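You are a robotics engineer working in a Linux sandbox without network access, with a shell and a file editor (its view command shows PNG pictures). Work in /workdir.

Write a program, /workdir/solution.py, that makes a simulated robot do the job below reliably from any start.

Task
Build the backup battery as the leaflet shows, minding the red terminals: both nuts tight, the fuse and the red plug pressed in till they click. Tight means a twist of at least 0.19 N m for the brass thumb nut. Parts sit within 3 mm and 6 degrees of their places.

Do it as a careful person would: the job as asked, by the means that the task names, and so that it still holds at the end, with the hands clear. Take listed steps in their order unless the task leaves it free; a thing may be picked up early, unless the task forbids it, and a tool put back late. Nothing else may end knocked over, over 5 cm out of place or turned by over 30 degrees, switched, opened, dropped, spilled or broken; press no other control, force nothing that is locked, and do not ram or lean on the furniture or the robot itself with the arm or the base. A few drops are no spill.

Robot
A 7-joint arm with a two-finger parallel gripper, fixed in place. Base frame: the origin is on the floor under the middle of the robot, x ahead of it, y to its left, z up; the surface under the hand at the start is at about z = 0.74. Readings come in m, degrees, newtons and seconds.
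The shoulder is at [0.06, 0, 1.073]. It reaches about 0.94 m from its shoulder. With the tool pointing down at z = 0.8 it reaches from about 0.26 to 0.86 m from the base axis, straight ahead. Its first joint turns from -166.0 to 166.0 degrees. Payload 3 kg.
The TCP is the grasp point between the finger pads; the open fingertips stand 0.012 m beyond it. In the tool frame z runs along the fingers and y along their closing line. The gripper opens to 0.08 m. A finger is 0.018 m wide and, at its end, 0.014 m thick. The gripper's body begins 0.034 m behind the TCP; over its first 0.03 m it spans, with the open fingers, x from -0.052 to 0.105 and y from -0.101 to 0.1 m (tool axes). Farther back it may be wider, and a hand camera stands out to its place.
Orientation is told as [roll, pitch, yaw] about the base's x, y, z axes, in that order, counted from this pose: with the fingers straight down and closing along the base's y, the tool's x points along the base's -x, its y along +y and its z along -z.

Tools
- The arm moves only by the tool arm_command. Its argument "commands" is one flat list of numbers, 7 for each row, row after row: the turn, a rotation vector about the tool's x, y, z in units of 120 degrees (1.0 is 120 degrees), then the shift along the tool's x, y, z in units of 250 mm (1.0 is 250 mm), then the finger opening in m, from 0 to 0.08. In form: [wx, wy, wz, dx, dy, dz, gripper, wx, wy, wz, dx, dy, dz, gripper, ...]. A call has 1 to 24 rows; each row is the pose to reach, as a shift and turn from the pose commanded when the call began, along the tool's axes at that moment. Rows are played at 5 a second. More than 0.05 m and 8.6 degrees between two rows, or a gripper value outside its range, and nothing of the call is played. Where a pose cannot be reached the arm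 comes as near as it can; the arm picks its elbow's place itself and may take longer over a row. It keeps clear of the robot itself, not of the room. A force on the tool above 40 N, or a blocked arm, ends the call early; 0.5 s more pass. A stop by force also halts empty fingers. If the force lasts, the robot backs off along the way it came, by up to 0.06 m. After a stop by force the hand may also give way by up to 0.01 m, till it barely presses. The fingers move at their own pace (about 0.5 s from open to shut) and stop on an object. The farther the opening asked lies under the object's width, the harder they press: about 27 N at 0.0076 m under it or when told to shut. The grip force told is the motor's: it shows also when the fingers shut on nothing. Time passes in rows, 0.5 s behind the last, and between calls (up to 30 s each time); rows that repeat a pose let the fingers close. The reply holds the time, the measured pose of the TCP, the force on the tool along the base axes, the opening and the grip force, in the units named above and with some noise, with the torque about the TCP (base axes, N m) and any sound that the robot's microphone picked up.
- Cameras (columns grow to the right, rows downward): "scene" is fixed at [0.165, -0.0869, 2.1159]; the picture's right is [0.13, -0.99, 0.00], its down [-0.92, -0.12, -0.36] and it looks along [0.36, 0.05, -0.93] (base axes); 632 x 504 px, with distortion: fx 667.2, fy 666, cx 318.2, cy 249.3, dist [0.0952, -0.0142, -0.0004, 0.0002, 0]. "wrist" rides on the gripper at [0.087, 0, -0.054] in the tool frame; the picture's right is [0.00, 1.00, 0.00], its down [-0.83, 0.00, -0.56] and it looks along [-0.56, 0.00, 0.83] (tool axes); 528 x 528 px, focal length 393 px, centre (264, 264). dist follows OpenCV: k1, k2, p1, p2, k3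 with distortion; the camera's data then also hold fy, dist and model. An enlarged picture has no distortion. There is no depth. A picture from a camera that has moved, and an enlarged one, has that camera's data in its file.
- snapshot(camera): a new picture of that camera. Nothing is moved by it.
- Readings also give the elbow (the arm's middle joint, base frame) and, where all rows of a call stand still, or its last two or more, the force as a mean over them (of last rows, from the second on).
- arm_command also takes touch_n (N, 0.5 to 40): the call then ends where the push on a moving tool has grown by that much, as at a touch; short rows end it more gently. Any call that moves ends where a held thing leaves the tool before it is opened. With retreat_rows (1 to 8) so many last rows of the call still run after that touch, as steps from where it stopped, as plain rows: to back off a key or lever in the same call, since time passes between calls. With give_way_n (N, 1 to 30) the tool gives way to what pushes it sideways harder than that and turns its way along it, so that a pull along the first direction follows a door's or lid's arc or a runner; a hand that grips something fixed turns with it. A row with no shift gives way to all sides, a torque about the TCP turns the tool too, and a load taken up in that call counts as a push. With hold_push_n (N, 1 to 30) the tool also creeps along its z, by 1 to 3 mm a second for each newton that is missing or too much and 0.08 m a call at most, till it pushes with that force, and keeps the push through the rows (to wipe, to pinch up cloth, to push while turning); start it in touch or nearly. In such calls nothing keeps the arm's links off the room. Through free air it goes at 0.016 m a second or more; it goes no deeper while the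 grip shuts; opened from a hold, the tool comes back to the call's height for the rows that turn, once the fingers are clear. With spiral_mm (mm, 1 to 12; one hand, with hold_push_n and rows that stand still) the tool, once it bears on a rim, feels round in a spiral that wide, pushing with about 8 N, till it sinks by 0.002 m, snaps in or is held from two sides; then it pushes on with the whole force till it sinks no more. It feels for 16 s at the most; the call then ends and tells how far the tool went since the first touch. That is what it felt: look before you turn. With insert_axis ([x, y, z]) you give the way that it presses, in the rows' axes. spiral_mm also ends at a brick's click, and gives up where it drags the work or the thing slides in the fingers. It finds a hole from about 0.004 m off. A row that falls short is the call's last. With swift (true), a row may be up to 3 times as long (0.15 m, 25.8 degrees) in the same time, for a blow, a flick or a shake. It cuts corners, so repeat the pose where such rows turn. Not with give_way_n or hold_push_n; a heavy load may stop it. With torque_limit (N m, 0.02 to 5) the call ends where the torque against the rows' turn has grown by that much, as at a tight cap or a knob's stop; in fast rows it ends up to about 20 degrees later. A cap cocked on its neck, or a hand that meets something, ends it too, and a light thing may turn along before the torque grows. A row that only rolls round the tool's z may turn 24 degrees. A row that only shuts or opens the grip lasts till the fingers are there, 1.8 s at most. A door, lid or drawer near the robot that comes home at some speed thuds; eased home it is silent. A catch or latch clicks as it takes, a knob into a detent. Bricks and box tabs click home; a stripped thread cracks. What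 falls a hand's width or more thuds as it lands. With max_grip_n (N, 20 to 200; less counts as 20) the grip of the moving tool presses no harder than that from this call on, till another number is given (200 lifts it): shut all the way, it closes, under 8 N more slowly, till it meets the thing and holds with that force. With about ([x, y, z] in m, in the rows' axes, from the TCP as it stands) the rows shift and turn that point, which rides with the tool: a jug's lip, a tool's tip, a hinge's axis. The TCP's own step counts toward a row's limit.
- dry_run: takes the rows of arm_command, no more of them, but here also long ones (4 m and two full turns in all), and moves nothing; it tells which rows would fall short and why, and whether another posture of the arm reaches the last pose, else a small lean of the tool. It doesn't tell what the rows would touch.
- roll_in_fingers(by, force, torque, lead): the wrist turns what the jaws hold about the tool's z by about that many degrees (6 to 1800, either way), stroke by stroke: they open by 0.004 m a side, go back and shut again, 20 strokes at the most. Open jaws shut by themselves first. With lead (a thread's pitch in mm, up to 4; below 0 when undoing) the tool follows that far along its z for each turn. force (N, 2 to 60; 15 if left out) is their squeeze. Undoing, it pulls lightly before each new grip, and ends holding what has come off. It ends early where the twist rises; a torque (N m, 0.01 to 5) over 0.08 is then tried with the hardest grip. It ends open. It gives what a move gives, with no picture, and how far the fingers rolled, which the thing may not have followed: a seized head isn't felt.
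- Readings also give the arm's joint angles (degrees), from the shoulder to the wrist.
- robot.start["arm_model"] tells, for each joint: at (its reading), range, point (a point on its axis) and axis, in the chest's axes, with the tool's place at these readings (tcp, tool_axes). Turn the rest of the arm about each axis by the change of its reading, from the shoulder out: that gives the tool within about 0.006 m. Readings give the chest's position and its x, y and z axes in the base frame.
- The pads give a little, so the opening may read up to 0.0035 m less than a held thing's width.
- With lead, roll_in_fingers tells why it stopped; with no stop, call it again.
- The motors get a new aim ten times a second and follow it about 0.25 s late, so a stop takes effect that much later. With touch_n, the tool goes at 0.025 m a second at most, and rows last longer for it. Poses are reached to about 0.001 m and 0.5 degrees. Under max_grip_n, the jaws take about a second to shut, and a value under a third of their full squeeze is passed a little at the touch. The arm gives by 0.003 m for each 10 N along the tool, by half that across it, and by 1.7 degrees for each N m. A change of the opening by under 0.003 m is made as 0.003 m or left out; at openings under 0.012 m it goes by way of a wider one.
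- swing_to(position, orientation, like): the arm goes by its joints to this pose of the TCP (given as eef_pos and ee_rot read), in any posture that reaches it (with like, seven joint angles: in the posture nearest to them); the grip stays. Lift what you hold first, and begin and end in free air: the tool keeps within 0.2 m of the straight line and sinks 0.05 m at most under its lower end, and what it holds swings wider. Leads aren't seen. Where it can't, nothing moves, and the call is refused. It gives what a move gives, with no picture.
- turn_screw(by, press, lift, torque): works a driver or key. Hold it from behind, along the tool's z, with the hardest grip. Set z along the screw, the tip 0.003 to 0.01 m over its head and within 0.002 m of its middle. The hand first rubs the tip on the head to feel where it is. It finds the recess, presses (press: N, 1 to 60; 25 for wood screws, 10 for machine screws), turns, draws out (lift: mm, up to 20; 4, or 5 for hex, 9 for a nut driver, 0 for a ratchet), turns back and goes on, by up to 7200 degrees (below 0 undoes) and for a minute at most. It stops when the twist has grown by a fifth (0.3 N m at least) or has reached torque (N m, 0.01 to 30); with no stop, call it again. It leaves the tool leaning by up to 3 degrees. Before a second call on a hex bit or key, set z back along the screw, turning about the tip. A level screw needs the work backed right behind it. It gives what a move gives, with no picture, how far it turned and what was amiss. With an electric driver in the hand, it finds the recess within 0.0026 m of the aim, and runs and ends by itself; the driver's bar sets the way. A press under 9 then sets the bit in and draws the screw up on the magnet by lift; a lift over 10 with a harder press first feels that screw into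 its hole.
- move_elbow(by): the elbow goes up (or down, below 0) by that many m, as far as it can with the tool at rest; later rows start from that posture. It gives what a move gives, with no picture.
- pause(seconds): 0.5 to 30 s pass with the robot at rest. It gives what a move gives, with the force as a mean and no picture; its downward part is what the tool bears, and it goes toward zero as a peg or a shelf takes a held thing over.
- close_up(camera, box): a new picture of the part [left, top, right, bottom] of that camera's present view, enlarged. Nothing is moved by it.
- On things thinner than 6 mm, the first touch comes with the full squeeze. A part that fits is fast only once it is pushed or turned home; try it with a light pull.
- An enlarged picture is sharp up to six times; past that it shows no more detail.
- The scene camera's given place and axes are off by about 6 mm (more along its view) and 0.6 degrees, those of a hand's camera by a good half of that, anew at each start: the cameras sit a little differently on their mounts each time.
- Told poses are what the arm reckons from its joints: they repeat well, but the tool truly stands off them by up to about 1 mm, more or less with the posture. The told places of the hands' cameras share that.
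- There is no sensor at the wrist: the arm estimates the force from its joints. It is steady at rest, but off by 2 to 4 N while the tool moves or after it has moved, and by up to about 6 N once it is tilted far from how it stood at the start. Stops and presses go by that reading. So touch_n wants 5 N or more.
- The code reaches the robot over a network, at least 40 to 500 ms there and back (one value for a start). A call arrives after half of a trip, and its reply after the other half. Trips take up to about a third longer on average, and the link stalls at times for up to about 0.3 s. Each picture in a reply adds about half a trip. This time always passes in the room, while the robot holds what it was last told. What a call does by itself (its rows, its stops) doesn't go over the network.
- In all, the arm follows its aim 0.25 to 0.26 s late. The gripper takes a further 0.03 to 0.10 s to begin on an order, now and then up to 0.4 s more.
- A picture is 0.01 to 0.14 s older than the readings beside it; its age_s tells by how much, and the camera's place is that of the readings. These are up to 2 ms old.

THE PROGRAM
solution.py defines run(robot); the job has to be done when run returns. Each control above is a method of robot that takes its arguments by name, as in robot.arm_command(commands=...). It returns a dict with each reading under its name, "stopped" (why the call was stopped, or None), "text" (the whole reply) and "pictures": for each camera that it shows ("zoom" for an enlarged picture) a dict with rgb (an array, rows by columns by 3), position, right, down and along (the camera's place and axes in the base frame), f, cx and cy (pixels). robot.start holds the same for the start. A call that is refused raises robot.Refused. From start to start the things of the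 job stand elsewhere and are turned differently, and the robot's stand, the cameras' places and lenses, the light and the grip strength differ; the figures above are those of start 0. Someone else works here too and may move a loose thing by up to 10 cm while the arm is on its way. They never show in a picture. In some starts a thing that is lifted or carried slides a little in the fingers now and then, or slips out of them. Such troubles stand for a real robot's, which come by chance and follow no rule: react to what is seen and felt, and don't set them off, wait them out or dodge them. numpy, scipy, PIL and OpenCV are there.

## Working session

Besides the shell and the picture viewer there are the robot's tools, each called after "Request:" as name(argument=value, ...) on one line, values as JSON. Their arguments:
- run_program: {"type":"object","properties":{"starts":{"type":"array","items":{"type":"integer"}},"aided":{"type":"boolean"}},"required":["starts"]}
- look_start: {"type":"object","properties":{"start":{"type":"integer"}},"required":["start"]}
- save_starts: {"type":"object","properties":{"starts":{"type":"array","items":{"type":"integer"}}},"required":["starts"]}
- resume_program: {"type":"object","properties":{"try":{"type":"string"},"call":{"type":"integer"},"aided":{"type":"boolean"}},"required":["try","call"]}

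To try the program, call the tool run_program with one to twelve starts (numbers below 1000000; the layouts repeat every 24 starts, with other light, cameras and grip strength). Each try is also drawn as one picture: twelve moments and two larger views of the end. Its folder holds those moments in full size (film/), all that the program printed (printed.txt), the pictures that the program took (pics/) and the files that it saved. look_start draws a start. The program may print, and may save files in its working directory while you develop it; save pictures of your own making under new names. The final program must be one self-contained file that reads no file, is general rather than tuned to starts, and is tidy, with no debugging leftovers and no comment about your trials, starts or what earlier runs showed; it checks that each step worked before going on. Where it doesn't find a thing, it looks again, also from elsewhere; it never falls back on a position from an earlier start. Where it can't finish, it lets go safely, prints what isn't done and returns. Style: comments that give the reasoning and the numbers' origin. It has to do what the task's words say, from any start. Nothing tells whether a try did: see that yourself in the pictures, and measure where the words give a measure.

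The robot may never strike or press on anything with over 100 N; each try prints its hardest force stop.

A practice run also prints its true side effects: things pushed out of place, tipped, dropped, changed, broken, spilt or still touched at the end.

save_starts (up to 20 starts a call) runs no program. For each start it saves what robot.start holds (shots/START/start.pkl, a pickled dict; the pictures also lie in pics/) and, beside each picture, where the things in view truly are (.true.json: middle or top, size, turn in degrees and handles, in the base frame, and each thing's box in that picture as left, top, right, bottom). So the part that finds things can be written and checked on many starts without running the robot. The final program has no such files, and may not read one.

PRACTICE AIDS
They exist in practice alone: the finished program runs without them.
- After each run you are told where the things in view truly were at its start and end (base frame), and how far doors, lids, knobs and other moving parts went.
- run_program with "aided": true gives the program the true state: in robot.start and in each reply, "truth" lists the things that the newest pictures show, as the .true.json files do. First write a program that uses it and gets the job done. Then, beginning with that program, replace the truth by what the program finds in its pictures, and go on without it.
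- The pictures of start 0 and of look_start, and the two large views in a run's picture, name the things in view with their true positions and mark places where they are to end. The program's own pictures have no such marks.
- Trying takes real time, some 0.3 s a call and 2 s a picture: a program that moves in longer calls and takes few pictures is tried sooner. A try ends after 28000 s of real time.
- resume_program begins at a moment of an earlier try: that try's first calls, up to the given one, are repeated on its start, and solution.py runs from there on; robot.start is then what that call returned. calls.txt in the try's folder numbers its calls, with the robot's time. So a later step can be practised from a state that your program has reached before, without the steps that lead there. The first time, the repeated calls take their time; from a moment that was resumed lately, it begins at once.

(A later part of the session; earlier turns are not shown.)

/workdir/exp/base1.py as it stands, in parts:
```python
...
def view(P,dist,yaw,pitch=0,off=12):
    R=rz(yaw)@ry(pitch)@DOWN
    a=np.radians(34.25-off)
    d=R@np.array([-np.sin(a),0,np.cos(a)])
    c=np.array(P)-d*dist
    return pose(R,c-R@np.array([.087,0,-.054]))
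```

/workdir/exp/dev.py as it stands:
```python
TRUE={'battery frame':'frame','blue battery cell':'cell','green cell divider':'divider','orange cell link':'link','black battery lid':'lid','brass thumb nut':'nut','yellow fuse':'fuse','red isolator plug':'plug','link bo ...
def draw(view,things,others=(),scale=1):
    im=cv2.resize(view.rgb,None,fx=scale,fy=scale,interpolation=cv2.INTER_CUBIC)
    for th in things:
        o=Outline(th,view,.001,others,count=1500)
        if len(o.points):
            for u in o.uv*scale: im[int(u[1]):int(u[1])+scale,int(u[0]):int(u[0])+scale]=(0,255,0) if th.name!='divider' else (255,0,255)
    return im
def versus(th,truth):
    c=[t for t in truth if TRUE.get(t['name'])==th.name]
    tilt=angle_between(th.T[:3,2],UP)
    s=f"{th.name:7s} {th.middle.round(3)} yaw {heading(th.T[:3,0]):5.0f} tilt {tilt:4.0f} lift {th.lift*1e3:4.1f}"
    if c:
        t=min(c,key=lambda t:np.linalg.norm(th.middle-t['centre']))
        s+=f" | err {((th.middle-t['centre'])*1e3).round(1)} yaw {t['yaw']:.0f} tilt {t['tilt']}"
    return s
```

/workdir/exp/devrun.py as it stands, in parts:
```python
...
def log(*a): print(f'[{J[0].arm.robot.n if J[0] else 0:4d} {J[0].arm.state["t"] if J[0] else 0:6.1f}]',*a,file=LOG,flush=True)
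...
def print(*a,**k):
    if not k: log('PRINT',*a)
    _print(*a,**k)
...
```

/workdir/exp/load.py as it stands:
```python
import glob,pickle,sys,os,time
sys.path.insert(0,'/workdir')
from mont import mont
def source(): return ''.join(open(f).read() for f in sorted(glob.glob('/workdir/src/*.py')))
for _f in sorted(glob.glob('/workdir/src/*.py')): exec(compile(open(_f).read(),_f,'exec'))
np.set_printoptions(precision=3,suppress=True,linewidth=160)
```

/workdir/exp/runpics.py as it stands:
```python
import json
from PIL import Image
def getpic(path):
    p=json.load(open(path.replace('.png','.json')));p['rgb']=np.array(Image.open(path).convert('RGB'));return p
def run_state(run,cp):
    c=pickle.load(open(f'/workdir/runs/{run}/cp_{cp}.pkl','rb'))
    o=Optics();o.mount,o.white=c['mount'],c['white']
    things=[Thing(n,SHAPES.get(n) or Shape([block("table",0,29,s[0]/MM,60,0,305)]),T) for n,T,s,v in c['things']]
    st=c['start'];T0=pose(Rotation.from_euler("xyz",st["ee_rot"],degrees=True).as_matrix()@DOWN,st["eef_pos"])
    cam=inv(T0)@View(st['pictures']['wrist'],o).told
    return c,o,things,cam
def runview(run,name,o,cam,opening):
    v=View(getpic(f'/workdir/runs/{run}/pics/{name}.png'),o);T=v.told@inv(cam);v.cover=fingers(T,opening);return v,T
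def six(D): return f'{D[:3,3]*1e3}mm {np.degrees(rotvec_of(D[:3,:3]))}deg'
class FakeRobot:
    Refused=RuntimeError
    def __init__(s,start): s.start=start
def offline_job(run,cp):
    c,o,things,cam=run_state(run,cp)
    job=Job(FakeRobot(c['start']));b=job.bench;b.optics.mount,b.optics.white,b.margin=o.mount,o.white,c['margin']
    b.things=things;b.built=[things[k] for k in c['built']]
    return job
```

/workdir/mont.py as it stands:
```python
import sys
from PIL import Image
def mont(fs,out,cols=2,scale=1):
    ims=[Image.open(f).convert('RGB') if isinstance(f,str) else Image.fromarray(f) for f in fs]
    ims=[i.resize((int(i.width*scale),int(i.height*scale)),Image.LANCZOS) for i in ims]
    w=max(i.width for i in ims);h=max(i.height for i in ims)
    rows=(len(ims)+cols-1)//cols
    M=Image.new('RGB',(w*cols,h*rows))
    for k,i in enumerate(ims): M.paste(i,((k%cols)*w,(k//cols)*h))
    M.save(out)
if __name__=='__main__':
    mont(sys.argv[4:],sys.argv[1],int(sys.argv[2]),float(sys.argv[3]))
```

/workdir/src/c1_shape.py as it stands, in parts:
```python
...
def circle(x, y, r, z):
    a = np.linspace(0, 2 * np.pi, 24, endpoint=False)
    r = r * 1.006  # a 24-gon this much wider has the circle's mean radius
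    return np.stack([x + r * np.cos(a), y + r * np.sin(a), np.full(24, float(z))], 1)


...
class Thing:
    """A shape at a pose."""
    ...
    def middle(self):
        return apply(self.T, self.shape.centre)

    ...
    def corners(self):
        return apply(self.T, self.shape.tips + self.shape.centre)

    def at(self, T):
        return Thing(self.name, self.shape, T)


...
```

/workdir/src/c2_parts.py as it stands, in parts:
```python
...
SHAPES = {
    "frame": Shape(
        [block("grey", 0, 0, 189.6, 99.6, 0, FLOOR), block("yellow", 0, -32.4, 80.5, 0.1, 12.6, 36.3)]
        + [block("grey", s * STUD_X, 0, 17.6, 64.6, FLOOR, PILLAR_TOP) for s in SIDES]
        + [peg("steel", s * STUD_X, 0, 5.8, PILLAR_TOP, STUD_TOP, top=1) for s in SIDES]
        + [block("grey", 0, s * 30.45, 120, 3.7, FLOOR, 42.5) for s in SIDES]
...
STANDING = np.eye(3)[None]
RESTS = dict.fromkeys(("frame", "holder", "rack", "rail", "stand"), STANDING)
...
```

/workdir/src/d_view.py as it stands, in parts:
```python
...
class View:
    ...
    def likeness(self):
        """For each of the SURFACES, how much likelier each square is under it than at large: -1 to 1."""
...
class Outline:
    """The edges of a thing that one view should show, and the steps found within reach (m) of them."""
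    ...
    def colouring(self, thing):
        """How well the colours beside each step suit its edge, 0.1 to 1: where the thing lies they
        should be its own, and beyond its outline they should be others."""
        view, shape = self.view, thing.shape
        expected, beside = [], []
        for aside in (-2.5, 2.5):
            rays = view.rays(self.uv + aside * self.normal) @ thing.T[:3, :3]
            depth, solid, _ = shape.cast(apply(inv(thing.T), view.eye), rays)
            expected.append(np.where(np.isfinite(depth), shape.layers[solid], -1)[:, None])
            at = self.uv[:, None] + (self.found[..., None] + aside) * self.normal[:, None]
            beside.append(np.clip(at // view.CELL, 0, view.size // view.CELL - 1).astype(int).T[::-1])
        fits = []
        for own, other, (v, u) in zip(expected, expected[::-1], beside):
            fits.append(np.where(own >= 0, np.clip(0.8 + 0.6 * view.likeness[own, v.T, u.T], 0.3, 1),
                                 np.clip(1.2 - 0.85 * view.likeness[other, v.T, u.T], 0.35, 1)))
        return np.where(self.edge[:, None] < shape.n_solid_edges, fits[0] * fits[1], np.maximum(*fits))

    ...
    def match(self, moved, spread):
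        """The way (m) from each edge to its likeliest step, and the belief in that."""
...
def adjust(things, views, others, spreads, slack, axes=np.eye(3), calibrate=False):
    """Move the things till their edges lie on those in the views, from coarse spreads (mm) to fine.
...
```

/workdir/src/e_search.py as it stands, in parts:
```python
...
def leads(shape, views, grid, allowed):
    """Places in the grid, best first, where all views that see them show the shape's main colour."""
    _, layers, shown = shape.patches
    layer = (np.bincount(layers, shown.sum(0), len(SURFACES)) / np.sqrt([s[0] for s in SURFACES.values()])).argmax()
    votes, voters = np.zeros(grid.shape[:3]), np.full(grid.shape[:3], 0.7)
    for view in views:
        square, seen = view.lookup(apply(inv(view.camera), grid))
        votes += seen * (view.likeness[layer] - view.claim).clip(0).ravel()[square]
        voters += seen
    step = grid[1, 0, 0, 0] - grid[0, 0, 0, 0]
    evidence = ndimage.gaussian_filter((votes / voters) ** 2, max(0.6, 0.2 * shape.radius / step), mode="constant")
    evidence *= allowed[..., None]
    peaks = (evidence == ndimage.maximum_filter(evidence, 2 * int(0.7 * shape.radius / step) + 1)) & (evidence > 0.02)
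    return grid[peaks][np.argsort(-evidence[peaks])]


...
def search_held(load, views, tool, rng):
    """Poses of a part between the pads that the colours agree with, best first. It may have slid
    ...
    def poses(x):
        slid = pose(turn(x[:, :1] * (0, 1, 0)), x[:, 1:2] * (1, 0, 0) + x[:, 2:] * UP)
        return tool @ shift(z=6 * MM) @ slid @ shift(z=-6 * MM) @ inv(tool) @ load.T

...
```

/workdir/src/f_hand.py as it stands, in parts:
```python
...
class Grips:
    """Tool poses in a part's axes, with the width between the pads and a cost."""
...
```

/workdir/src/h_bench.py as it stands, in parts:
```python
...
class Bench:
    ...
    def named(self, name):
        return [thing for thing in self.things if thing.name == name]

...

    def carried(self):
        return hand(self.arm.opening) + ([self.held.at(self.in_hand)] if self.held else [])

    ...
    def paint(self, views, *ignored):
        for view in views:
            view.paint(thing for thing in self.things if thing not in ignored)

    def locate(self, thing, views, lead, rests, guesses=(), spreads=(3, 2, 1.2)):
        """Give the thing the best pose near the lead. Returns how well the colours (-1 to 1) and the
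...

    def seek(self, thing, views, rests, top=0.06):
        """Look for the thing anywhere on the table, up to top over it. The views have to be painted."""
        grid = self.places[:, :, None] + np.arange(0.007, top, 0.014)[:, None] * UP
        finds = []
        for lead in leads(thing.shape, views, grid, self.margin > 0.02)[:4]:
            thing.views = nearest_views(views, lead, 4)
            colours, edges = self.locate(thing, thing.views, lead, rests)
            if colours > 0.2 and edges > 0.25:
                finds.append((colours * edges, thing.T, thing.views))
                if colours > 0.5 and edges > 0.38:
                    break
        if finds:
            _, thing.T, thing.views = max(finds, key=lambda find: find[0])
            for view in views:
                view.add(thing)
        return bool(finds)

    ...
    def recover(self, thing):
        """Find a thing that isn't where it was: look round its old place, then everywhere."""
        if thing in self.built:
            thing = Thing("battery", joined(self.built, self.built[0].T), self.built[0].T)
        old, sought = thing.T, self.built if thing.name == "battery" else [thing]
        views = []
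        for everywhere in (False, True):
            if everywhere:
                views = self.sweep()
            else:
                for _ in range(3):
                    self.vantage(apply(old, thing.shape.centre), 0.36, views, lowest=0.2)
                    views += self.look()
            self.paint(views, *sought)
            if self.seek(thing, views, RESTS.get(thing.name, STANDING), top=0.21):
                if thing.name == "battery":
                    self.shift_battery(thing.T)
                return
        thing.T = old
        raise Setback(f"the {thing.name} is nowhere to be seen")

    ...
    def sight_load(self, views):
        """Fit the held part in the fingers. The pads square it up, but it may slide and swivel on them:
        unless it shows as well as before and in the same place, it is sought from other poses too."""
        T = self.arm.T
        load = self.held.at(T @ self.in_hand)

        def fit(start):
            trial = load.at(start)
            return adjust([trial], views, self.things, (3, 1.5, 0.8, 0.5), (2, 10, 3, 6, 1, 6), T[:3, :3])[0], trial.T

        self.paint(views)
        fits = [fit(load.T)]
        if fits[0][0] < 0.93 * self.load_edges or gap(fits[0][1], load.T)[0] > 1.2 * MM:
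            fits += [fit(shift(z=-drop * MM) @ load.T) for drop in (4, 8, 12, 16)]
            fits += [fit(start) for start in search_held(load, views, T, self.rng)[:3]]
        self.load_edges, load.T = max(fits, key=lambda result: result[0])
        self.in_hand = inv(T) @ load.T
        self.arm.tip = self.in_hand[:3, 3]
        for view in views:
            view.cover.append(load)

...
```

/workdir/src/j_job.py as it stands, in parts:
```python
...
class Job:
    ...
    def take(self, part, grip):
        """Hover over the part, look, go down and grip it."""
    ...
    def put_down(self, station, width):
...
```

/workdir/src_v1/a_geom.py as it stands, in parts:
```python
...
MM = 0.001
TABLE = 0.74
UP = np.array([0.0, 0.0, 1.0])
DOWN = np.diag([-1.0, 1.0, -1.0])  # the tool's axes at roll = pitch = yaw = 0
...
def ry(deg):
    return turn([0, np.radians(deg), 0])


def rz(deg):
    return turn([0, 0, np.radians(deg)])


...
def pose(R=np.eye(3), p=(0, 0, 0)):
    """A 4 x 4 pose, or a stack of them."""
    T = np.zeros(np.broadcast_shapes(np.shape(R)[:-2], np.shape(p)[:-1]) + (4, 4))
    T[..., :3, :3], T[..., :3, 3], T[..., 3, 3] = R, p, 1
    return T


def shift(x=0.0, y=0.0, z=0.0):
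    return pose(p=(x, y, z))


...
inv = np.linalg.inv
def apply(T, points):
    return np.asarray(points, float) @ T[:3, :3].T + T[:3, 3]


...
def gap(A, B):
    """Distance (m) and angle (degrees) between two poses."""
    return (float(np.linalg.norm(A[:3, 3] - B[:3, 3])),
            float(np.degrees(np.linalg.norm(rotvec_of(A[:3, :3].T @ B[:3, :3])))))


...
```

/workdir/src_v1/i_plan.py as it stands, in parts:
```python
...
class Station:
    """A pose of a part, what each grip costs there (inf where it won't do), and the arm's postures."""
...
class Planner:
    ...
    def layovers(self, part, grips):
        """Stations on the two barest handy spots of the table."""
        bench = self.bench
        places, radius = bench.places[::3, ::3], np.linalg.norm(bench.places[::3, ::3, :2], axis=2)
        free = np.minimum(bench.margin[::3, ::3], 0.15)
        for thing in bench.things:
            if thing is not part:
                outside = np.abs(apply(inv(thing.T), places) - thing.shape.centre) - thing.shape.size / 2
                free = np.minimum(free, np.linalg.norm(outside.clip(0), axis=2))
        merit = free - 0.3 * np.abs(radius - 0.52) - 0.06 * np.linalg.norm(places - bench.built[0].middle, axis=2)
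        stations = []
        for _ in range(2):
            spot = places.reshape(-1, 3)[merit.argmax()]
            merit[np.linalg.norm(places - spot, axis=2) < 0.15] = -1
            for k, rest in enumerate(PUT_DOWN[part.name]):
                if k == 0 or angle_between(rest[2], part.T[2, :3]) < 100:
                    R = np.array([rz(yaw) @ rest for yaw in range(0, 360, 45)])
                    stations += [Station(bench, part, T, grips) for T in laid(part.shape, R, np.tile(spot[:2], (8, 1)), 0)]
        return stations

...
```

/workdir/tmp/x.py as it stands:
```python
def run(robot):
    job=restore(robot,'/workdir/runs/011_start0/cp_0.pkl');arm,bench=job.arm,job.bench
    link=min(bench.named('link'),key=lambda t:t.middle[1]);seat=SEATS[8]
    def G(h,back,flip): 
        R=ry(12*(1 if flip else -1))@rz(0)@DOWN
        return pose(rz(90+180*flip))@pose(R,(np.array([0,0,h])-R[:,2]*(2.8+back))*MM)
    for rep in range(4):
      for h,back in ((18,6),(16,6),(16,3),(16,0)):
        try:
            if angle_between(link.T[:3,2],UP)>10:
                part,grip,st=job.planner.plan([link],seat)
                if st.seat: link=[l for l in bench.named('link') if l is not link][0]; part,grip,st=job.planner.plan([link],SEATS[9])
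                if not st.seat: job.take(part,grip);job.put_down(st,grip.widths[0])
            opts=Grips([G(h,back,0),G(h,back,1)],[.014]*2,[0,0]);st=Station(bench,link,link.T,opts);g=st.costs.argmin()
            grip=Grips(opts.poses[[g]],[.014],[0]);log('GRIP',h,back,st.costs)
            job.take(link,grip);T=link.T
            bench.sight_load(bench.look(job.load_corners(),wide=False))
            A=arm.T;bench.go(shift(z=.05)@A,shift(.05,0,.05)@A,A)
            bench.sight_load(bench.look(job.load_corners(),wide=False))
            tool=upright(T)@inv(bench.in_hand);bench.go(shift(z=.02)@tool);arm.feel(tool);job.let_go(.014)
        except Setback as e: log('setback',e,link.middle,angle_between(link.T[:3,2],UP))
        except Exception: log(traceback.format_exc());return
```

Request:
resume_program(try="011_start0", call=45)

```text
start 0: the program ran to its end; ended at 492 s after 342 calls; force stops 0; side effects: none; picture: runs/017_start0/film.png
truly, at the start (base frame, m): battery frame middle [0.643, -0.114, 0.821], turned -88.0 degrees; blue battery cell middle [0.621, 0.326, 0.79], turned -75.0 degrees; blue battery cell middle [0.581, 0.108, 0.79], turned 83.0 degrees; blue battery cell middle [0.762, 0.168, 0.79], turned -168.0 degrees; blue battery cell middle [0.578, 0.268, 0.79], turned 90.0 degrees; green cell divider middle [0.669, 0.164, 0.796], turned -85.0 degrees; orange cell link middle [0.48, -0.413, 0.753], turned -170.0 degrees; green cell divider middle [0.673, 0.121, 0.796], turned -85.0 degrees; orange cell link middle [0.74, -0.192, 0.753], turned -6.0 degrees; green cell divider middle [0.676, 0.084, 0.796], turned -85.0 degrees; orange cell link middle [0.756, -0.143, 0.753], turned -152.0 degrees; black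 battery lid middle [0.878, -0.243, 0.764], turned -4.0 degrees; brass thumb nut middle [0.59, 0.016, 0.748], turned -86.0 degrees; brass thumb nut middle [0.556, -0.122, 0.748], turned -64.0 degrees; yellow fuse middle [0.641, 0.019, 0.744], turned -65.0 degrees; red isolator plug middle [0.461, -0.355, 0.749], turned 105.0 degrees
truly, at the end (base frame, m): battery frame middle [0.643, -0.114, 0.821], turned -88.0 degrees; blue battery cell middle [0.621, 0.326, 0.79], turned -75.0 degrees; blue battery cell middle [0.581, 0.108, 0.79], turned 83.0 degrees; blue battery cell middle [0.762, 0.168, 0.79], turned -168.0 degrees; blue battery cell middle [0.578, 0.268, 0.79], turned 90.0 degrees; green cell divider middle [0.669, 0.164, 0.796], turned -85.0 degrees; orange cell link middle [0.483, -0.438, 0.753], turned -159.0 degrees; green cell divider middle [0.673, 0.121, 0.796], turned -85.0 degrees; orange cell link middle [0.74, -0.192, 0.753], turned -6.0 degrees; green cell divider middle [0.676, 0.084, 0.796], turned -85.0 degrees; orange cell link middle [0.756, -0.143, 0.753], turned -152.0 degrees; black battery lid middle [0.878, -0.243, 0.764], turned -4.0 degrees; brass thumb nut middle [0.59, 0.016, 0.748], turned -86.0 degrees; brass thumb nut middle [0.556, -0.122, 0.748], turned -64.0 degrees; yellow fuse middle [0.641, 0.019, 0.744], turned -65.0 degrees; red isolator plug middle [0.461, -0.355, 0.749], turned 105.0 degrees
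```

```bash
cd /workdir && grep -v inspect runs/017_start0/log.txt | cut -c1-130
```

```text
[  46   57.9] GRIP 18 6 [0.07 0.07]
[  59   75.3]   load 0.74 [ 0.27  0.96 -0.16]mm [-0.85 -0.17  0.15]deg g 0.0131
[  61   77.9]   load 0.72 [-0.24 -0.19 -0.02]mm [0.09 0.01 0.09]deg g 0.0131
[  66   85.5] GRIP 16 6 [0.07 0.07]
[  78   98.4]   load 0.76 [-0.09  1.15 -0.31]mm [0.14 0.16 0.26]deg g 0.0133
[  80  101.0]   load 0.74 [-0.39  0.12 -0.37]mm [-0.05 -0.27 -0.54]deg g 0.0133
[  85  108.5] GRIP 16 3 [0.07 0.07]
[  97  121.5]   load 0.53 [ 0.    4.2  -4.63]mm [-19.22  -0.49  -0.81]deg g 0.0133
[  99  124.0]   load 0.55 [-0.16 -1.88  2.56]mm [15.03  0.46  1.35]deg g 0.0133
[ 104  131.4] GRIP 16 0 [0.18 0.18]
[ 116  144.5]   load 0.74 [-0.19  1.7   0.12]mm [ 0.21 -0.06 -0.14]deg g 0.014
[ 118  146.9]   load 0.65 [0.13 1.65 0.8 ]mm [10.13 -0.07 -0.26]deg g 0.014
[ 123  154.9] GRIP 18 6 [0.07 0.07]
[ 135  168.2]   load 0.73 [-0.03  0.72 -0.77]mm [-0.72  0.09  0.27]deg g 0.0131
[ 137  170.7]   load 0.73 [0.13 0.04 0.24]mm [-0.13  0.07 -0.12]deg g 0.0131
[ 142  178.2] GRIP 16 6 [0.07 0.07]
[ 154  191.6]   load 0.76 [-0.26  0.96 -0.31]mm [0.11 0.19 0.23]deg g 0.0133
[ 156  194.2]   load 0.75 [-0.12 -0.18  0.44]mm [-0.26  0.16 -0.19]deg g 0.0133
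[ 161  201.6] GRIP 16 3 [0.07 0.07]
[ 171  211.9]    ! arm_command stopped in row 2: the held thing left the tool; the commanded pose is now the measured one F [0.5, 
[ 213  272.1] setback the link is nowhere to be seen [ 0.48 -0.42  0.75] 0.0
[ 213  272.1] GRIP 16 0 [0.21 0.21]
[ 226  292.0]   load 0.73 [0.02 1.85 0.46]mm [10.25 -0.22 -0.16]deg g 0.014
[ 228  294.5]   load 0.72 [-0.22  0.06  0.01]mm [0.07 0.18 0.13]deg g 0.014
[ 233  301.9] GRIP 18 6 [0.07 0.07]
[ 245  315.6]   load 0.73 [ 0.11  0.8  -0.92]mm [-0.88  0.21 -0.62]deg g 0.0131
[ 247  318.1]   load 0.73 [-0.27 -0.12 -0.02]mm [ 0.1  -0.12  0.02]deg g 0.0131
[ 252  325.6] GRIP 16 6 [0.07 0.07]
[ 264  339.3]   load 0.76 [-0.03  0.89 -0.64]mm [0.24 0.26 0.2 ]deg g 0.0133
[ 266  341.9]   load 0.76 [-0.16 -0.14  0.3 ]mm [0.07 0.13 0.11]deg g 0.0133
[ 271  349.3] GRIP 16 3 [0.07 0.07]
[ 283  362.4]   load 0.58 [-0.84  3.   -1.79]mm [-5.57  0.91  1.11]deg g 0.0133
[ 285  364.9]   load 0.58 [ 1.55  1.91 -2.15]mm [-9.79 -1.87 -3.56]deg g 0.0133
[ 290  372.4] GRIP 16 0 [0.25 0.25]
[ 304  388.6]   load 0.75 [-0.42  0.48 -0.46]mm [0.3  0.39 0.03]deg g 0.014
[ 306  391.1]   load 0.68 [0.09 1.93 0.1 ]mm [ 8.4  -0.66 -0.8 ]deg g 0.014
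[ 308  392.8]    ! arm_command stopped in row 2: the force on the tool changed by as much as was asked; the commanded pose now lie
[ 311  399.0] GRIP 18 6 [0.07 0.07]
[ 323  412.3]   load 0.73 [0.27 0.56 0.21]mm [-0.64 -0.44  0.23]deg g 0.0133
[ 325  414.8]   load 0.73 [-0.37 -0.38 -0.16]mm [ 0.04 -0.17 -0.38]deg g 0.0133
[ 330  422.1] GRIP 16 6 [0.07 0.07]
[ 342  435.0]   load 0.75 [ 0.36  1.17 -0.85]mm [-0.63 -0.65 -0.26]deg g 0.0133
[ 344  437.5]   load 0.72 [-0.39 -0.34 -2.06]mm [-1.4   0.42  0.11]deg g 0.0131
[ 349  445.1] GRIP 16 3 [0.07 0.07]
[ 361  458.1]   load 0.75 [ 0.16  0.6  -0.81]mm [-0.82 -0.24 -0.05]deg g 0.0133
[ 363  460.7]   load 0.61 [ 0.89  3.48 -3.29]mm [-9.63 -1.47 -3.  ]deg g 0.0133
[ 368  468.3] GRIP 16 0 [0.36 0.36]
[ 380  481.5]   load 0.72 [0.51 0.41 0.21]mm [-0.25 -0.41 -0.06]deg g 0.014
[ 382  484.0]   load 0.70 [-0.34 -0.    0.05]mm [ 0.43  0.18 -0.1 ]deg g 0.014
```

```bash
cd /workdir && cat > exp/callpics.py <<'EOF'
def callpics(run):
    """call number -> picture name"""
    calls=[l.split() for l in open(f'/workdir/runs/{run}/calls.txt')]
    shots=[int(c[0]) for c in calls if c and c[-1] in('snapshot','close_up')]
    fs=sorted(glob.glob(f'/workdir/runs/{run}/pics/*.png'),key=lambda f:int(os.path.basename(f).split('_')[0]))
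    fs=[os.path.basename(f)[:-4] for f in fs if 'scene' not in f]
    return dict(zip(shots[::-1],fs[::-1]))
EOF
cat exp/callpics.py >> exp/runpics.py; rm exp/callpics.py
cat > tmp/t.py <<'EOF'
exec(open('/workdir/exp/load.py').read());exec(open('/workdir/exp/dev.py').read());exec(open('/workdir/exp/runpics.py').read())
cp=callpics('017_start0');print({k:v for k,v in cp.items() if 90<k<230})
mont('tmp/m.jpg',4,1,[f'runs/017_start0/pics/{cp[k]}.png' for k in (97,99,116,118,226,283,361,363)]+[f'runs/017_start0/pics/{v}.png' for k,v in sorted(cp.items()) if 171<k<190][:4]) if False else os.system('python3 mont.py tmp/m.jpg 4 1 '+' '.join([f'runs/017_start0/pics/{cp[k]}.png' for k in (97,99,116,118,226,283,361,363)]+[f'runs/017_start0/pics/{v}.png' for k,v in sorted(cp.items()) if 171<k<195][:4]))
EOF
python3 tmp/t.py
```

```text
{228: '264_zoom', 226: '262_zoom', 218: '253_zoom', 217: '252_wrist', 213: '248_wrist', 210: '244_wrist', 207: '241_wrist', 204: '238_wrist', 201: '234_wrist', 198: '231_wrist', 195: '228_wrist', 192: '225_wrist', 189: '221_wrist', 186: '218_wrist', 183: '215_wrist', 180: '211_wrist', 177: '208_wrist', 165: '194_zoom', 164: '193_wrist', 156: '185_zoom', 154: '182_zoom', 146: '173_zoom', 145: '172_wrist', 137: '163_zoom', 135: '161_zoom', 127: '152_zoom', 126: '151_wrist', 118: '142_zoom', 116: '139_zoom', 108: '130_zoom', 107: '129_wrist', 99: '120_zoom', 97: '117_zoom'}
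```

View /workdir/tmp/m.jpg

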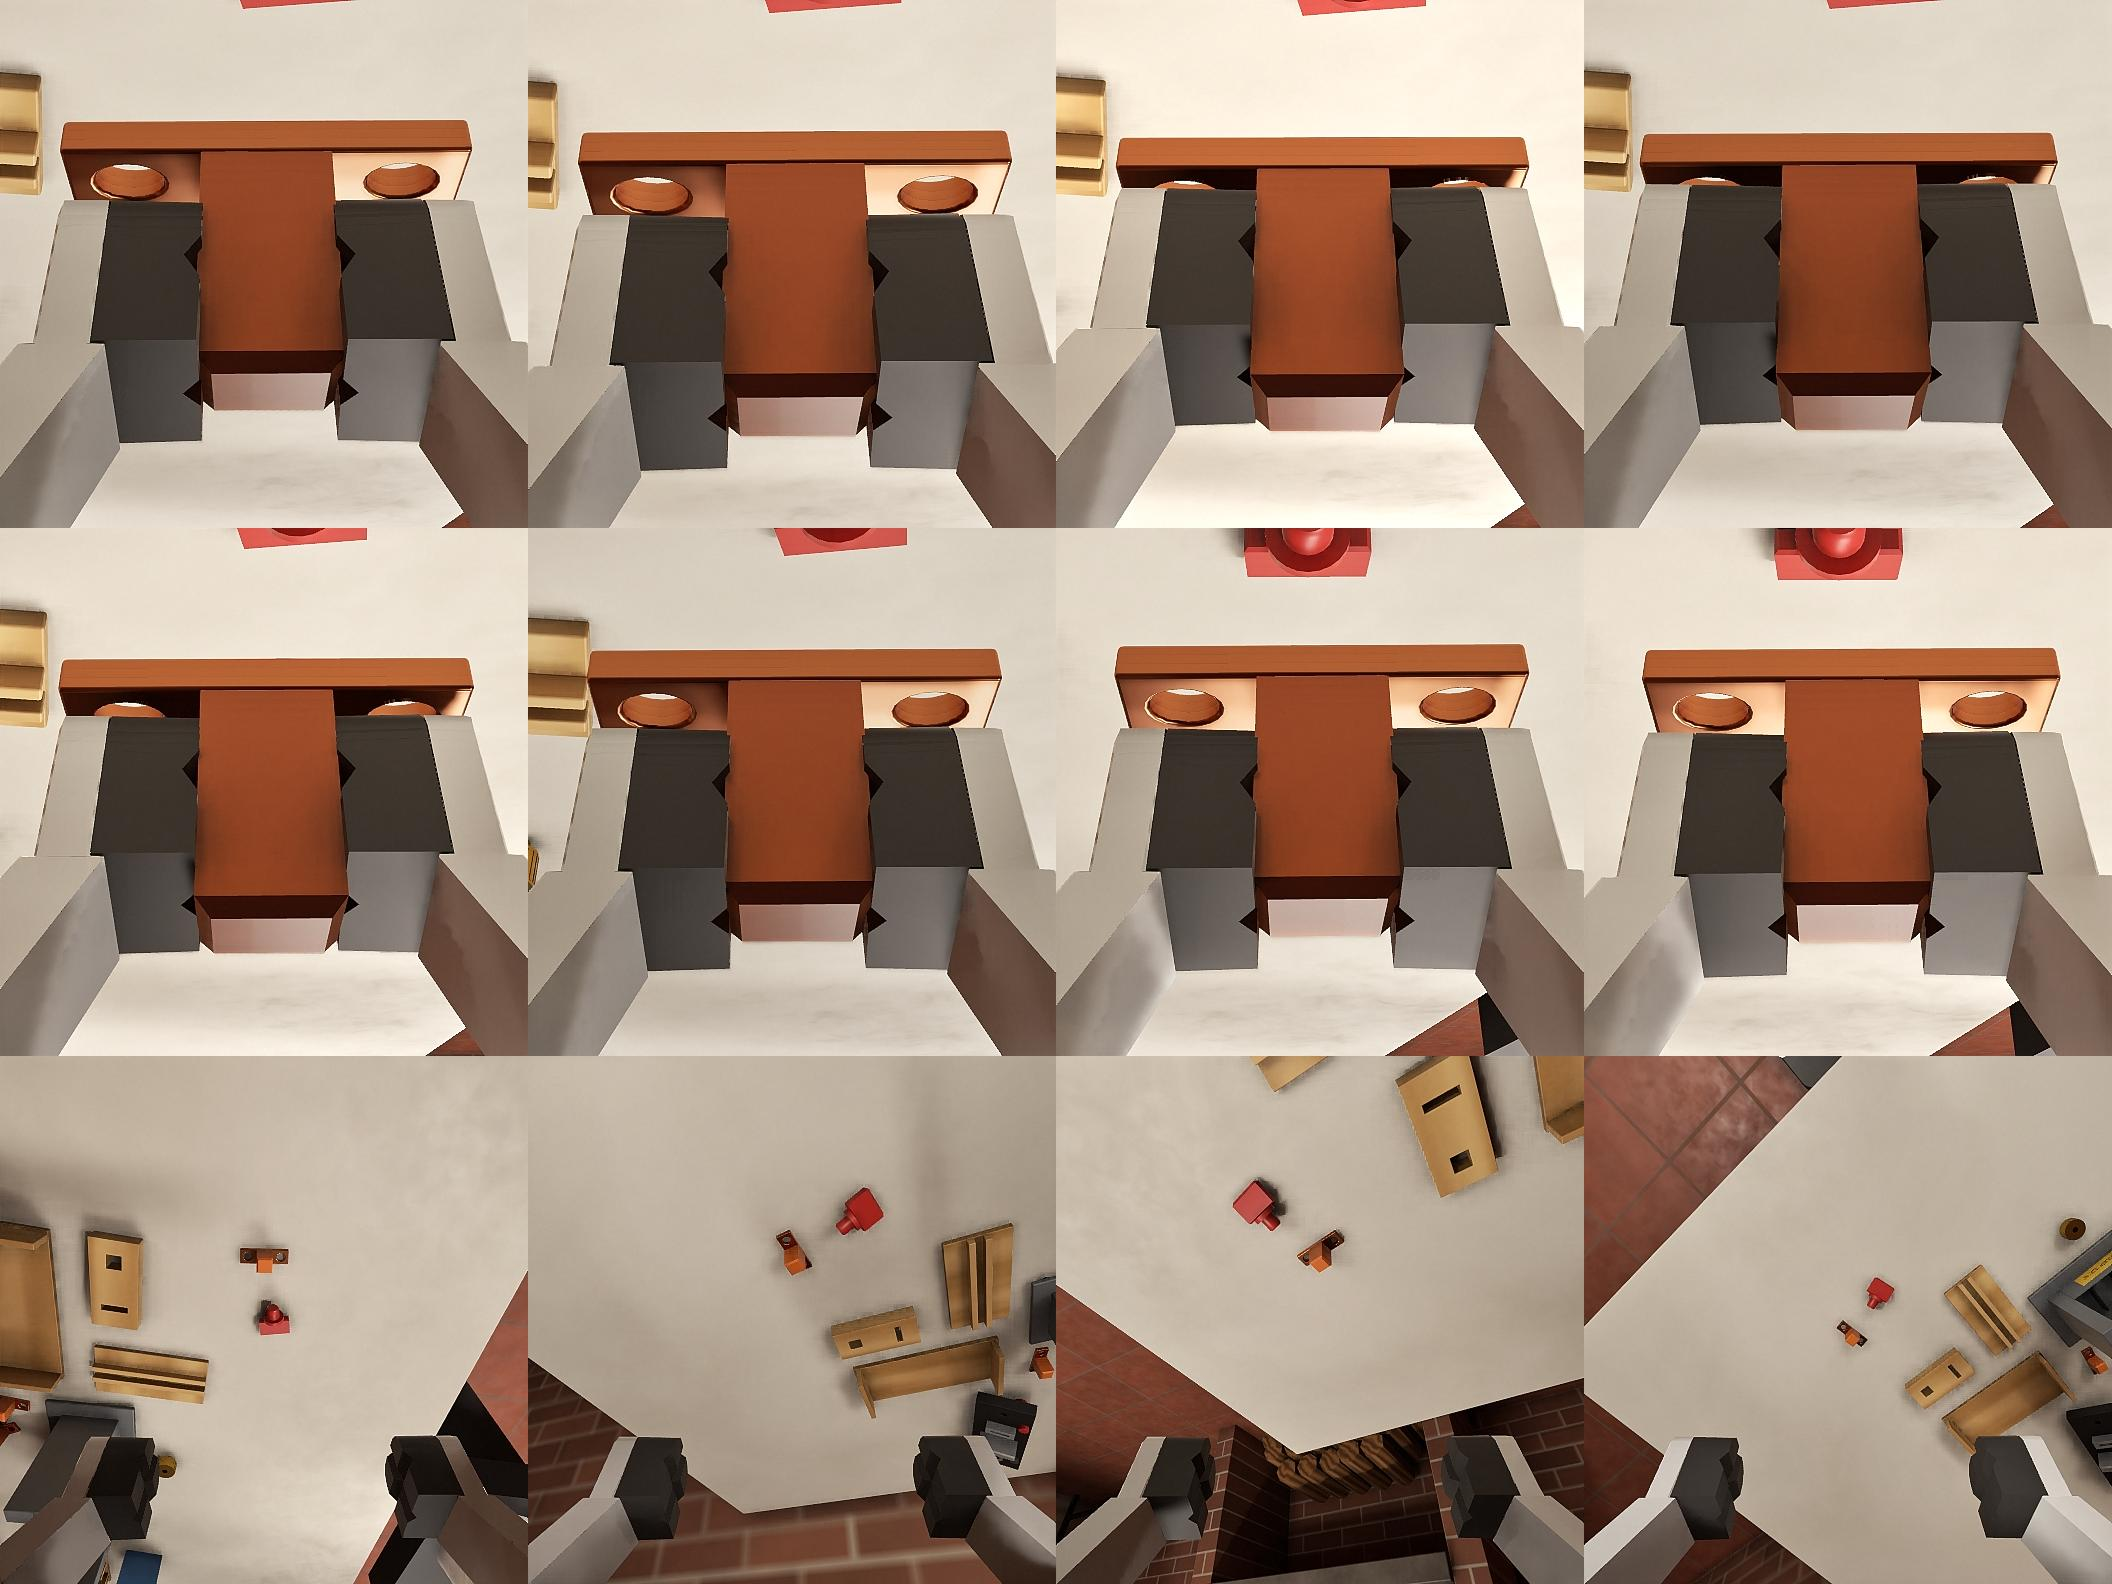

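```bash
cd /workdir && cat >> exp/dev.py <<'EOF'
def draw_belief(view,th,others=(),scale=2,spread=.5):
    im=cv2.resize(view.rgb,None,fx=scale,fy=scale,interpolation=cv2.INTER_CUBIC)
    o=Outline(th,view,3*spread*MM,others)
    if len(o.points):
        w,b=o.match(np.zeros(len(o.points)),spread*MM)
        for u,x in zip(o.uv*scale,b): cv2.circle(im,(int(u[0]),int(u[1])),2,(0,int(255*x),int(255*(1-x))),-1)
    return im
EOF
cat > tmp/t.py <<'EOF'
exec(open('/workdir/exp/load.py').read());exec(open('/workdir/exp/dev.py').read());exec(open('/workdir/exp/runpics.py').read())
cp=callpics('017_start0');c,o,things,cam=run_state('011_start0',0)
def G(h,back,flip): 
    R=ry(12*(1 if flip else -1))@rz(0)@DOWN
    return pose(rz(90+180*flip))@pose(R,(np.array([0,0,h])-R[:,2]*(2.8+back))*MM)
ims=[]
for k,back,g in ((97,3,.0133),(118,0,.014)):
    v,T=runview('017_start0',cp[k],o,cam,g);v.paint([])
    d=min([Thing('link',SHAPES['link'],T@inv(G(16,back,f))) for f in (0,1)],key=lambda d:-d.T[2,2])
    for slack,sp in (((2,10,3,6,1,6),(3,1.5,.8,.5)),((1,2,1,1.5,.6,1.5),(1.5,.8,.5))):
        e=d.at(d.T);f=adjust([e],[v],[],sp,slack,T[:3,:3]);print(k,f,six(inv(d.T)@e.T));ims.append(draw_belief(v,e))
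cv2.imwrite('tmp/m.jpg',np.vstack([np.hstack(ims[:2])[150:950],np.hstack(ims[2:])[150:950]])[...,::-1])
job=offline_job('011_start0',0);b=job.bench
link=min(b.named('link'),key=lambda t:t.middle[1])
views=[runview('017_start0',cp[k],b.optics,cam,.06)[0] for k in (177,180,183)]
b.paint(views,link)
grid=b.places[:,:,None]+np.arange(0.007,.21,0.014)[:,None]*UP
L=leads(link.shape,views,grid,b.margin>.02);print(len(L),L[:8])
for lead in L[:3]: print(b.locate(link,views,lead,RESTS['link']),link.middle)
EOF
python3 tmp/t.py
```

```text
97 [0.5418168675110006] [ 0.731  4.645 -4.624]mm [-14.668  -1.534  -3.029]deg
97 [0.7312109132192248] [-0.211  0.693 -0.21 ]mm [-0.121 -0.001 -0.21 ]deg
118 [0.6979739980522895] [-0.126  2.608  0.759]mm [10.189 -0.287 -0.479]deg
118 [0.7567138871843302] [-0.236  1.129  0.469]mm [ 0.361 -0.012  0.011]deg
265 [[ 0.479 -0.6    0.915]
 [ 0.588 -0.693  0.831]
 [ 0.599 -0.554  0.915]
 [ 0.389 -0.528  0.929]
 [ 0.525 -0.692  0.817]
 [ 0.261 -0.629  0.873]
 [ 0.268 -0.644  0.887]
 [ 0.261 -0.629  0.887]]
(np.float64(0.7750565014248431), 0.14643327518588908) [ 0.473 -0.589  0.933]
(np.float64(0.8815510492962149), 0.08610225359927416) [ 0.594 -0.706  0.834]
(np.float64(0.7618880164630091), 0.12532312413348248) [ 0.592 -0.573  0.923]
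```

View /workdir/tmp/m.jpg

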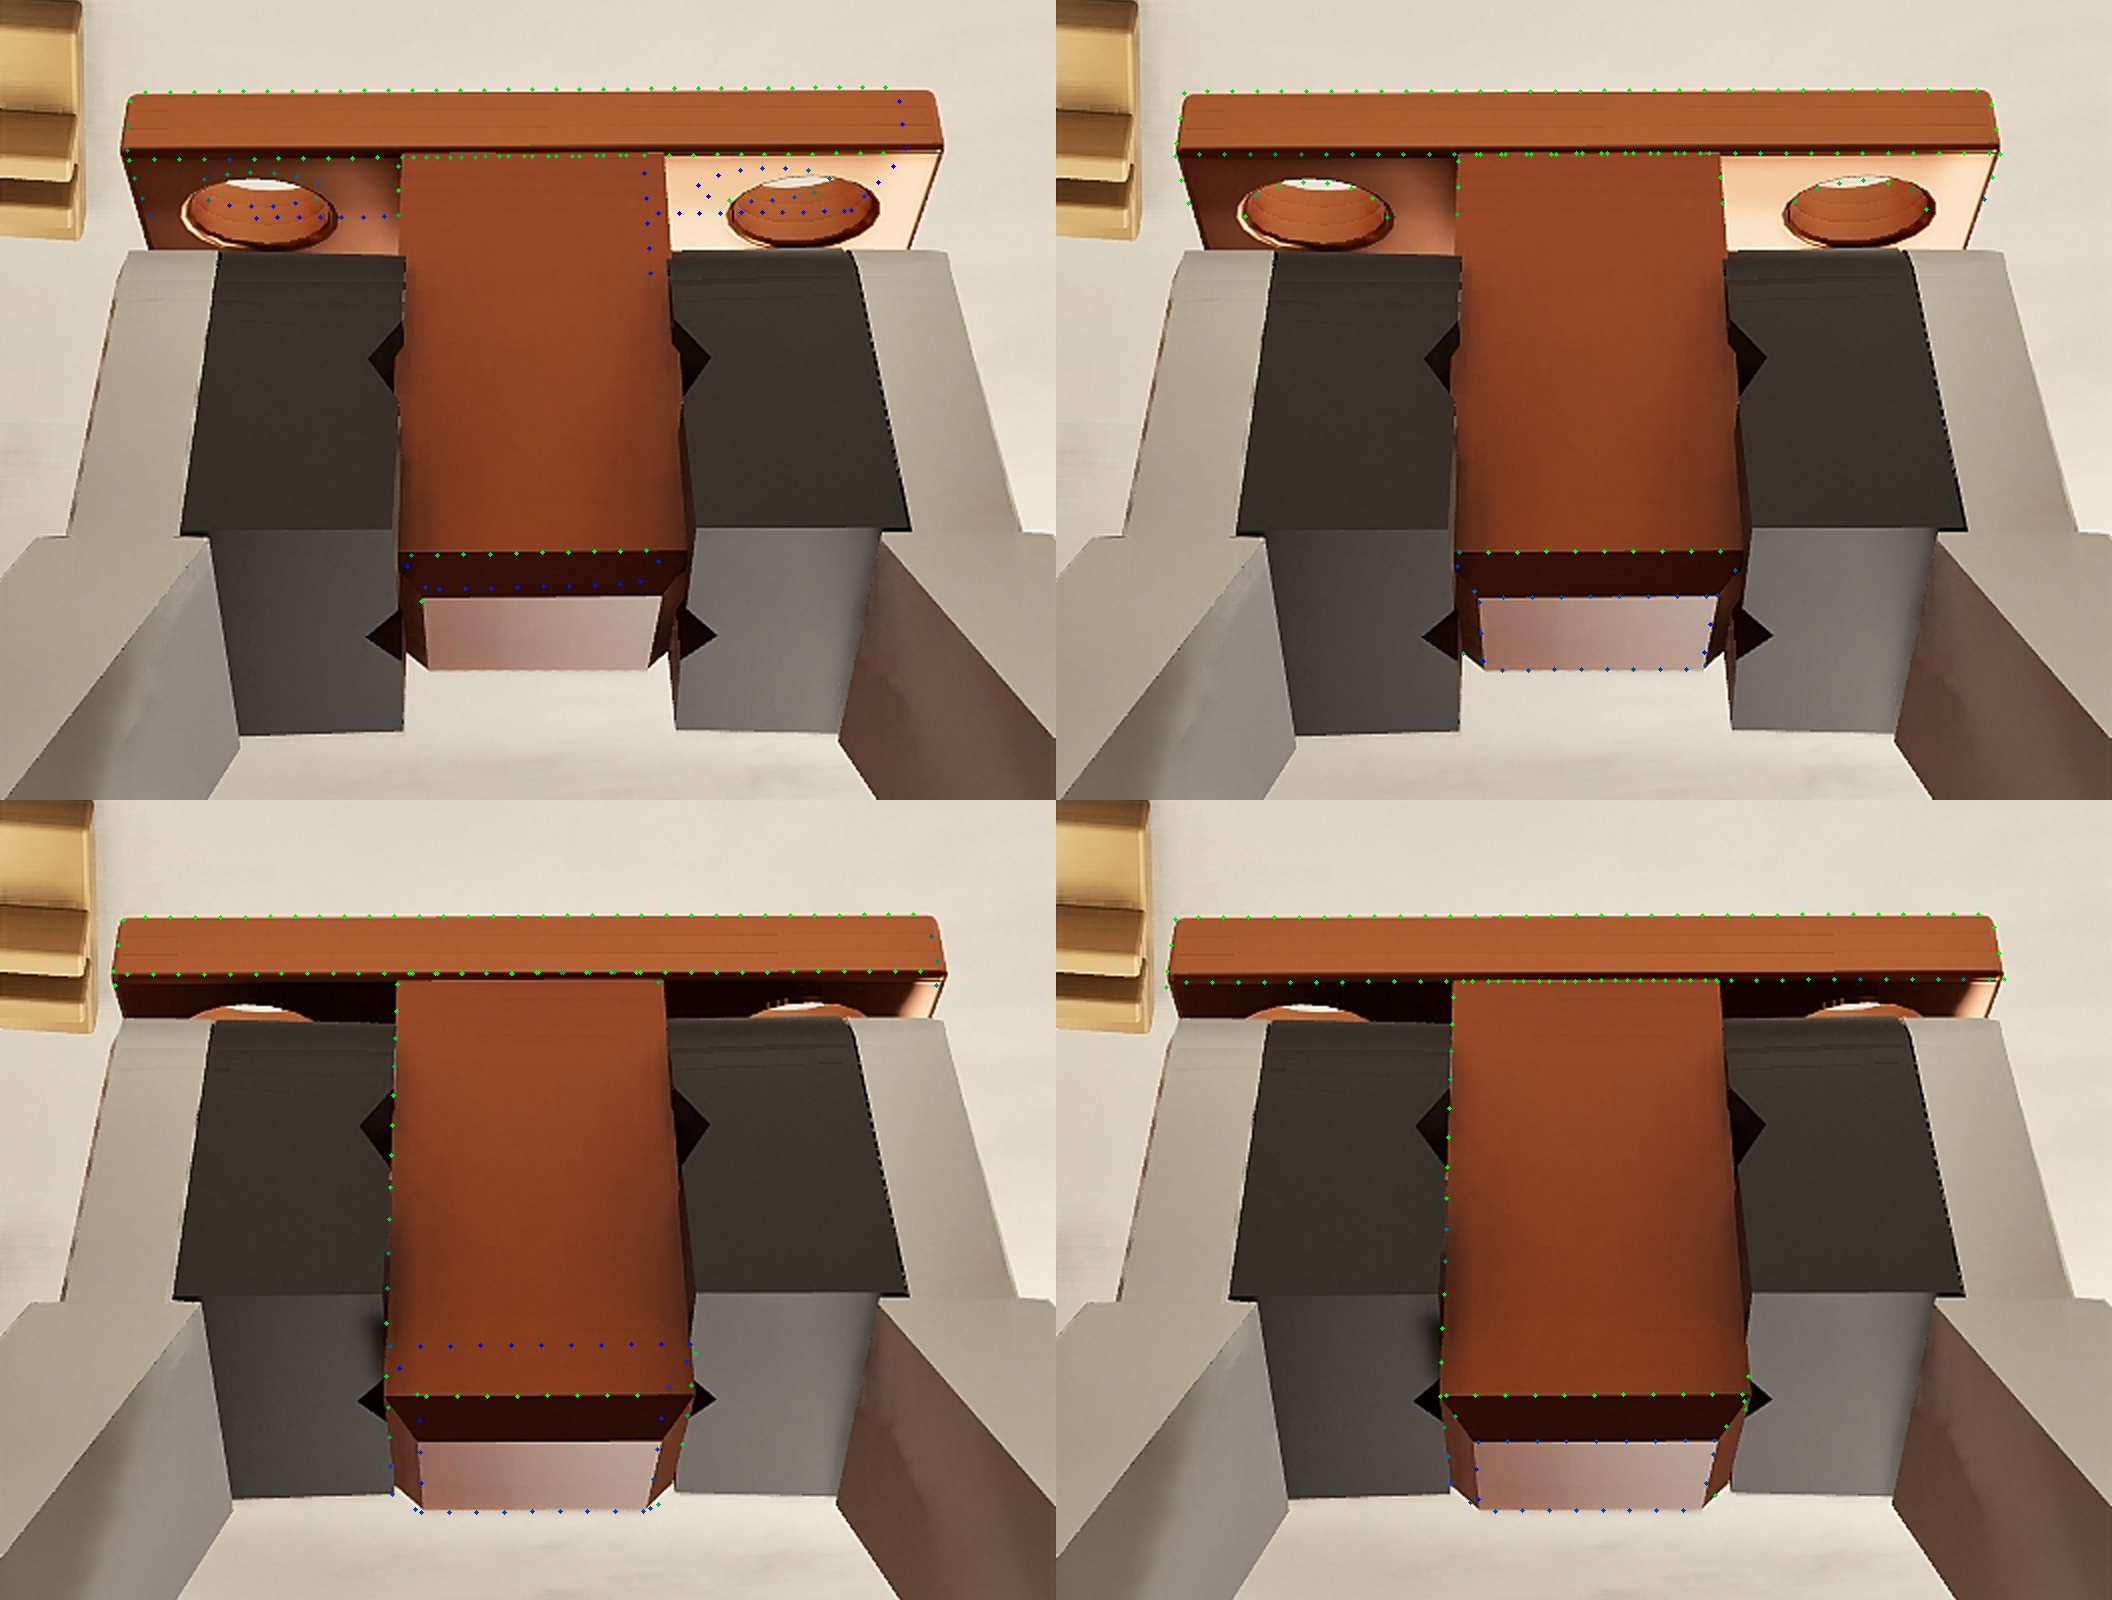

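```bash
cd /workdir
python3 - <<'EOF'
p='src/d_view.py';s=open(p).read()
s=s.replace("np.clip(0.8 + 0.6 * view.likeness[own, v.T, u.T], 0.3, 1)","np.clip(0.85 + 0.5 * view.likeness[own, v.T, u.T], 0.45, 1)")
s=s.replace("np.clip(1.2 - 0.85 * view.likeness[other, v.T, u.T], 0.35, 1)","np.clip(1.2 - 0.75 * view.likeness[other, v.T, u.T], 0.45, 1)")
s=s.replace("suit its edge, 0.1 to 1: where the thing lies they\n        should be its own, and beyond its outline they should be others.","suit its edge, 0.2 to 1: where the thing lies they\n        should be its own, but for glare, and beyond its outline they should be others.")
open(p,'w').write(s)
p='src/h_bench.py';s=open(p).read()
a=s.index('        def fit(start):');b=s.index('        self.in_hand = inv(T) @ load.T')
s=s[:a]+'''        def fit(start, *coarse):
            trial = load.at(start)
            if coarse:
                adjust([trial], views, self.things, coarse, (1.5, 8, 2, 5, 0.8, 5), T[:3, :3])
            return adjust([trial], views, self.things, (1.5, 0.8, 0.5), (1, 2, 1.5, 1.5, 0.6, 1.5), T[:3, :3])[0], trial.T

        self.paint(views)
        edges, found = fit(load.T)
        if edges < 0.93 * self.load_edges or gap(found, load.T)[0] > 1.5 * MM:
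            fits = [fit(shift(z=-drop * MM) @ load.T) for drop in range(3, 19, 3)] + [fit(load.T, 3, 2)]
            fits += [fit(start, 3, 2) for start in search_held(load, views, T, self.rng)[:3]]
            best = max(fits, key=lambda result: result[0])
            if best[0] > 1.06 * edges:
                edges, found = best
        self.load_edges, load.T = edges, found
'''+s[b:]
a=s.index('    def seek(');b=s.index('        finds = []')
s=s[:a]+'''    def seek(self, thing, views, rests):
        """Look for the thing anywhere on the table or on the battery. The views have to be painted."""
        ceiling = np.where(self.margin > 0.02, 0.06, 0)
        if self.built:
            ceiling[self.distance_to(self.built[0]) < 0.01] = 0.2
        heights = np.arange(0.007, ceiling.max(), 0.014)
'''+s[b:]
s=s.replace("for lead in leads(thing.shape, views, grid, self.margin > 0.02)[:4]:","for lead in leads(thing.shape, views, self.places[:, :, None] + heights[:, None] * UP, heights < ceiling[..., None])[:5]:")
s=s.replace(", STANDING), top=0.21):",", STANDING)):")
s=s.replace('''    def carried(self):''','''    def distance_to(self, thing):
        """From each of the places to the thing's footprint."""
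        sides = ConvexHull(thing.corners[:, :2]).equations
        return (self.places[..., :2] @ sides[:, :2].T + sides[:, 2]).max(-1)

    def carried(self):''')
open(p,'w').write(s)
p='src/e_search.py';s=open(p).read()
s=s.replace("evidence *= allowed[..., None]","evidence *= allowed")
open(p,'w').write(s)
p='src/i_plan.py';s=open(p).read()
s=s.replace('''        places, radius = bench.places[::3, ::3], np.linalg.norm(bench.places[::3, ::3, :2], axis=2)
        free = np.minimum(bench.margin[::3, ::3], 0.15)
        for thing in bench.things:
            if thing is not part:
                outside = np.abs(apply(inv(thing.T), places) - thing.shape.centre) - thing.shape.size / 2
                free = np.minimum(free, np.linalg.norm(outside.clip(0), axis=2))
''','''        places, radius = bench.places, np.linalg.norm(bench.places[..., :2], axis=2)
        free = np.min([bench.margin.clip(None, 0.15)] + [bench.distance_to(t) for t in bench.things if t is not part], 0)
''')
open(p,'w').write(s)
EOF
python3 - <<'EOF'
s=open('/workdir/tmp/x_nut.py').read()
s=s.replace("        opts=Grips(","""        for p in ((.564,.326),(.47,.21)): bench.things.append(Thing('link',SHAPES['link'],shift(*p,TABLE)))
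        bench.check_around=lambda *a:None
        g=job.planner.grips['nut'];st=Station(bench,nut,nut.T,g);lay=job.planner.layovers(nut,g)[:8]
        tot=np.array([st.costs+g.costs+l.costs for l in lay]);l,k=np.unravel_index(tot.argmin(),tot.shape);log(tot.min(),lay[l].T[:3,3])
        job.take(nut,Grips(g.poses[[k]],[.025],[0]));job.put_down(lay[l],.025)
        opts=Grips(""")
open('/workdir/tmp/x.py','w').write(s)
EOF
python3 build.py exp/devrun.py exp/hooks.py tmp/x.py
```

```text
1773 lines
```

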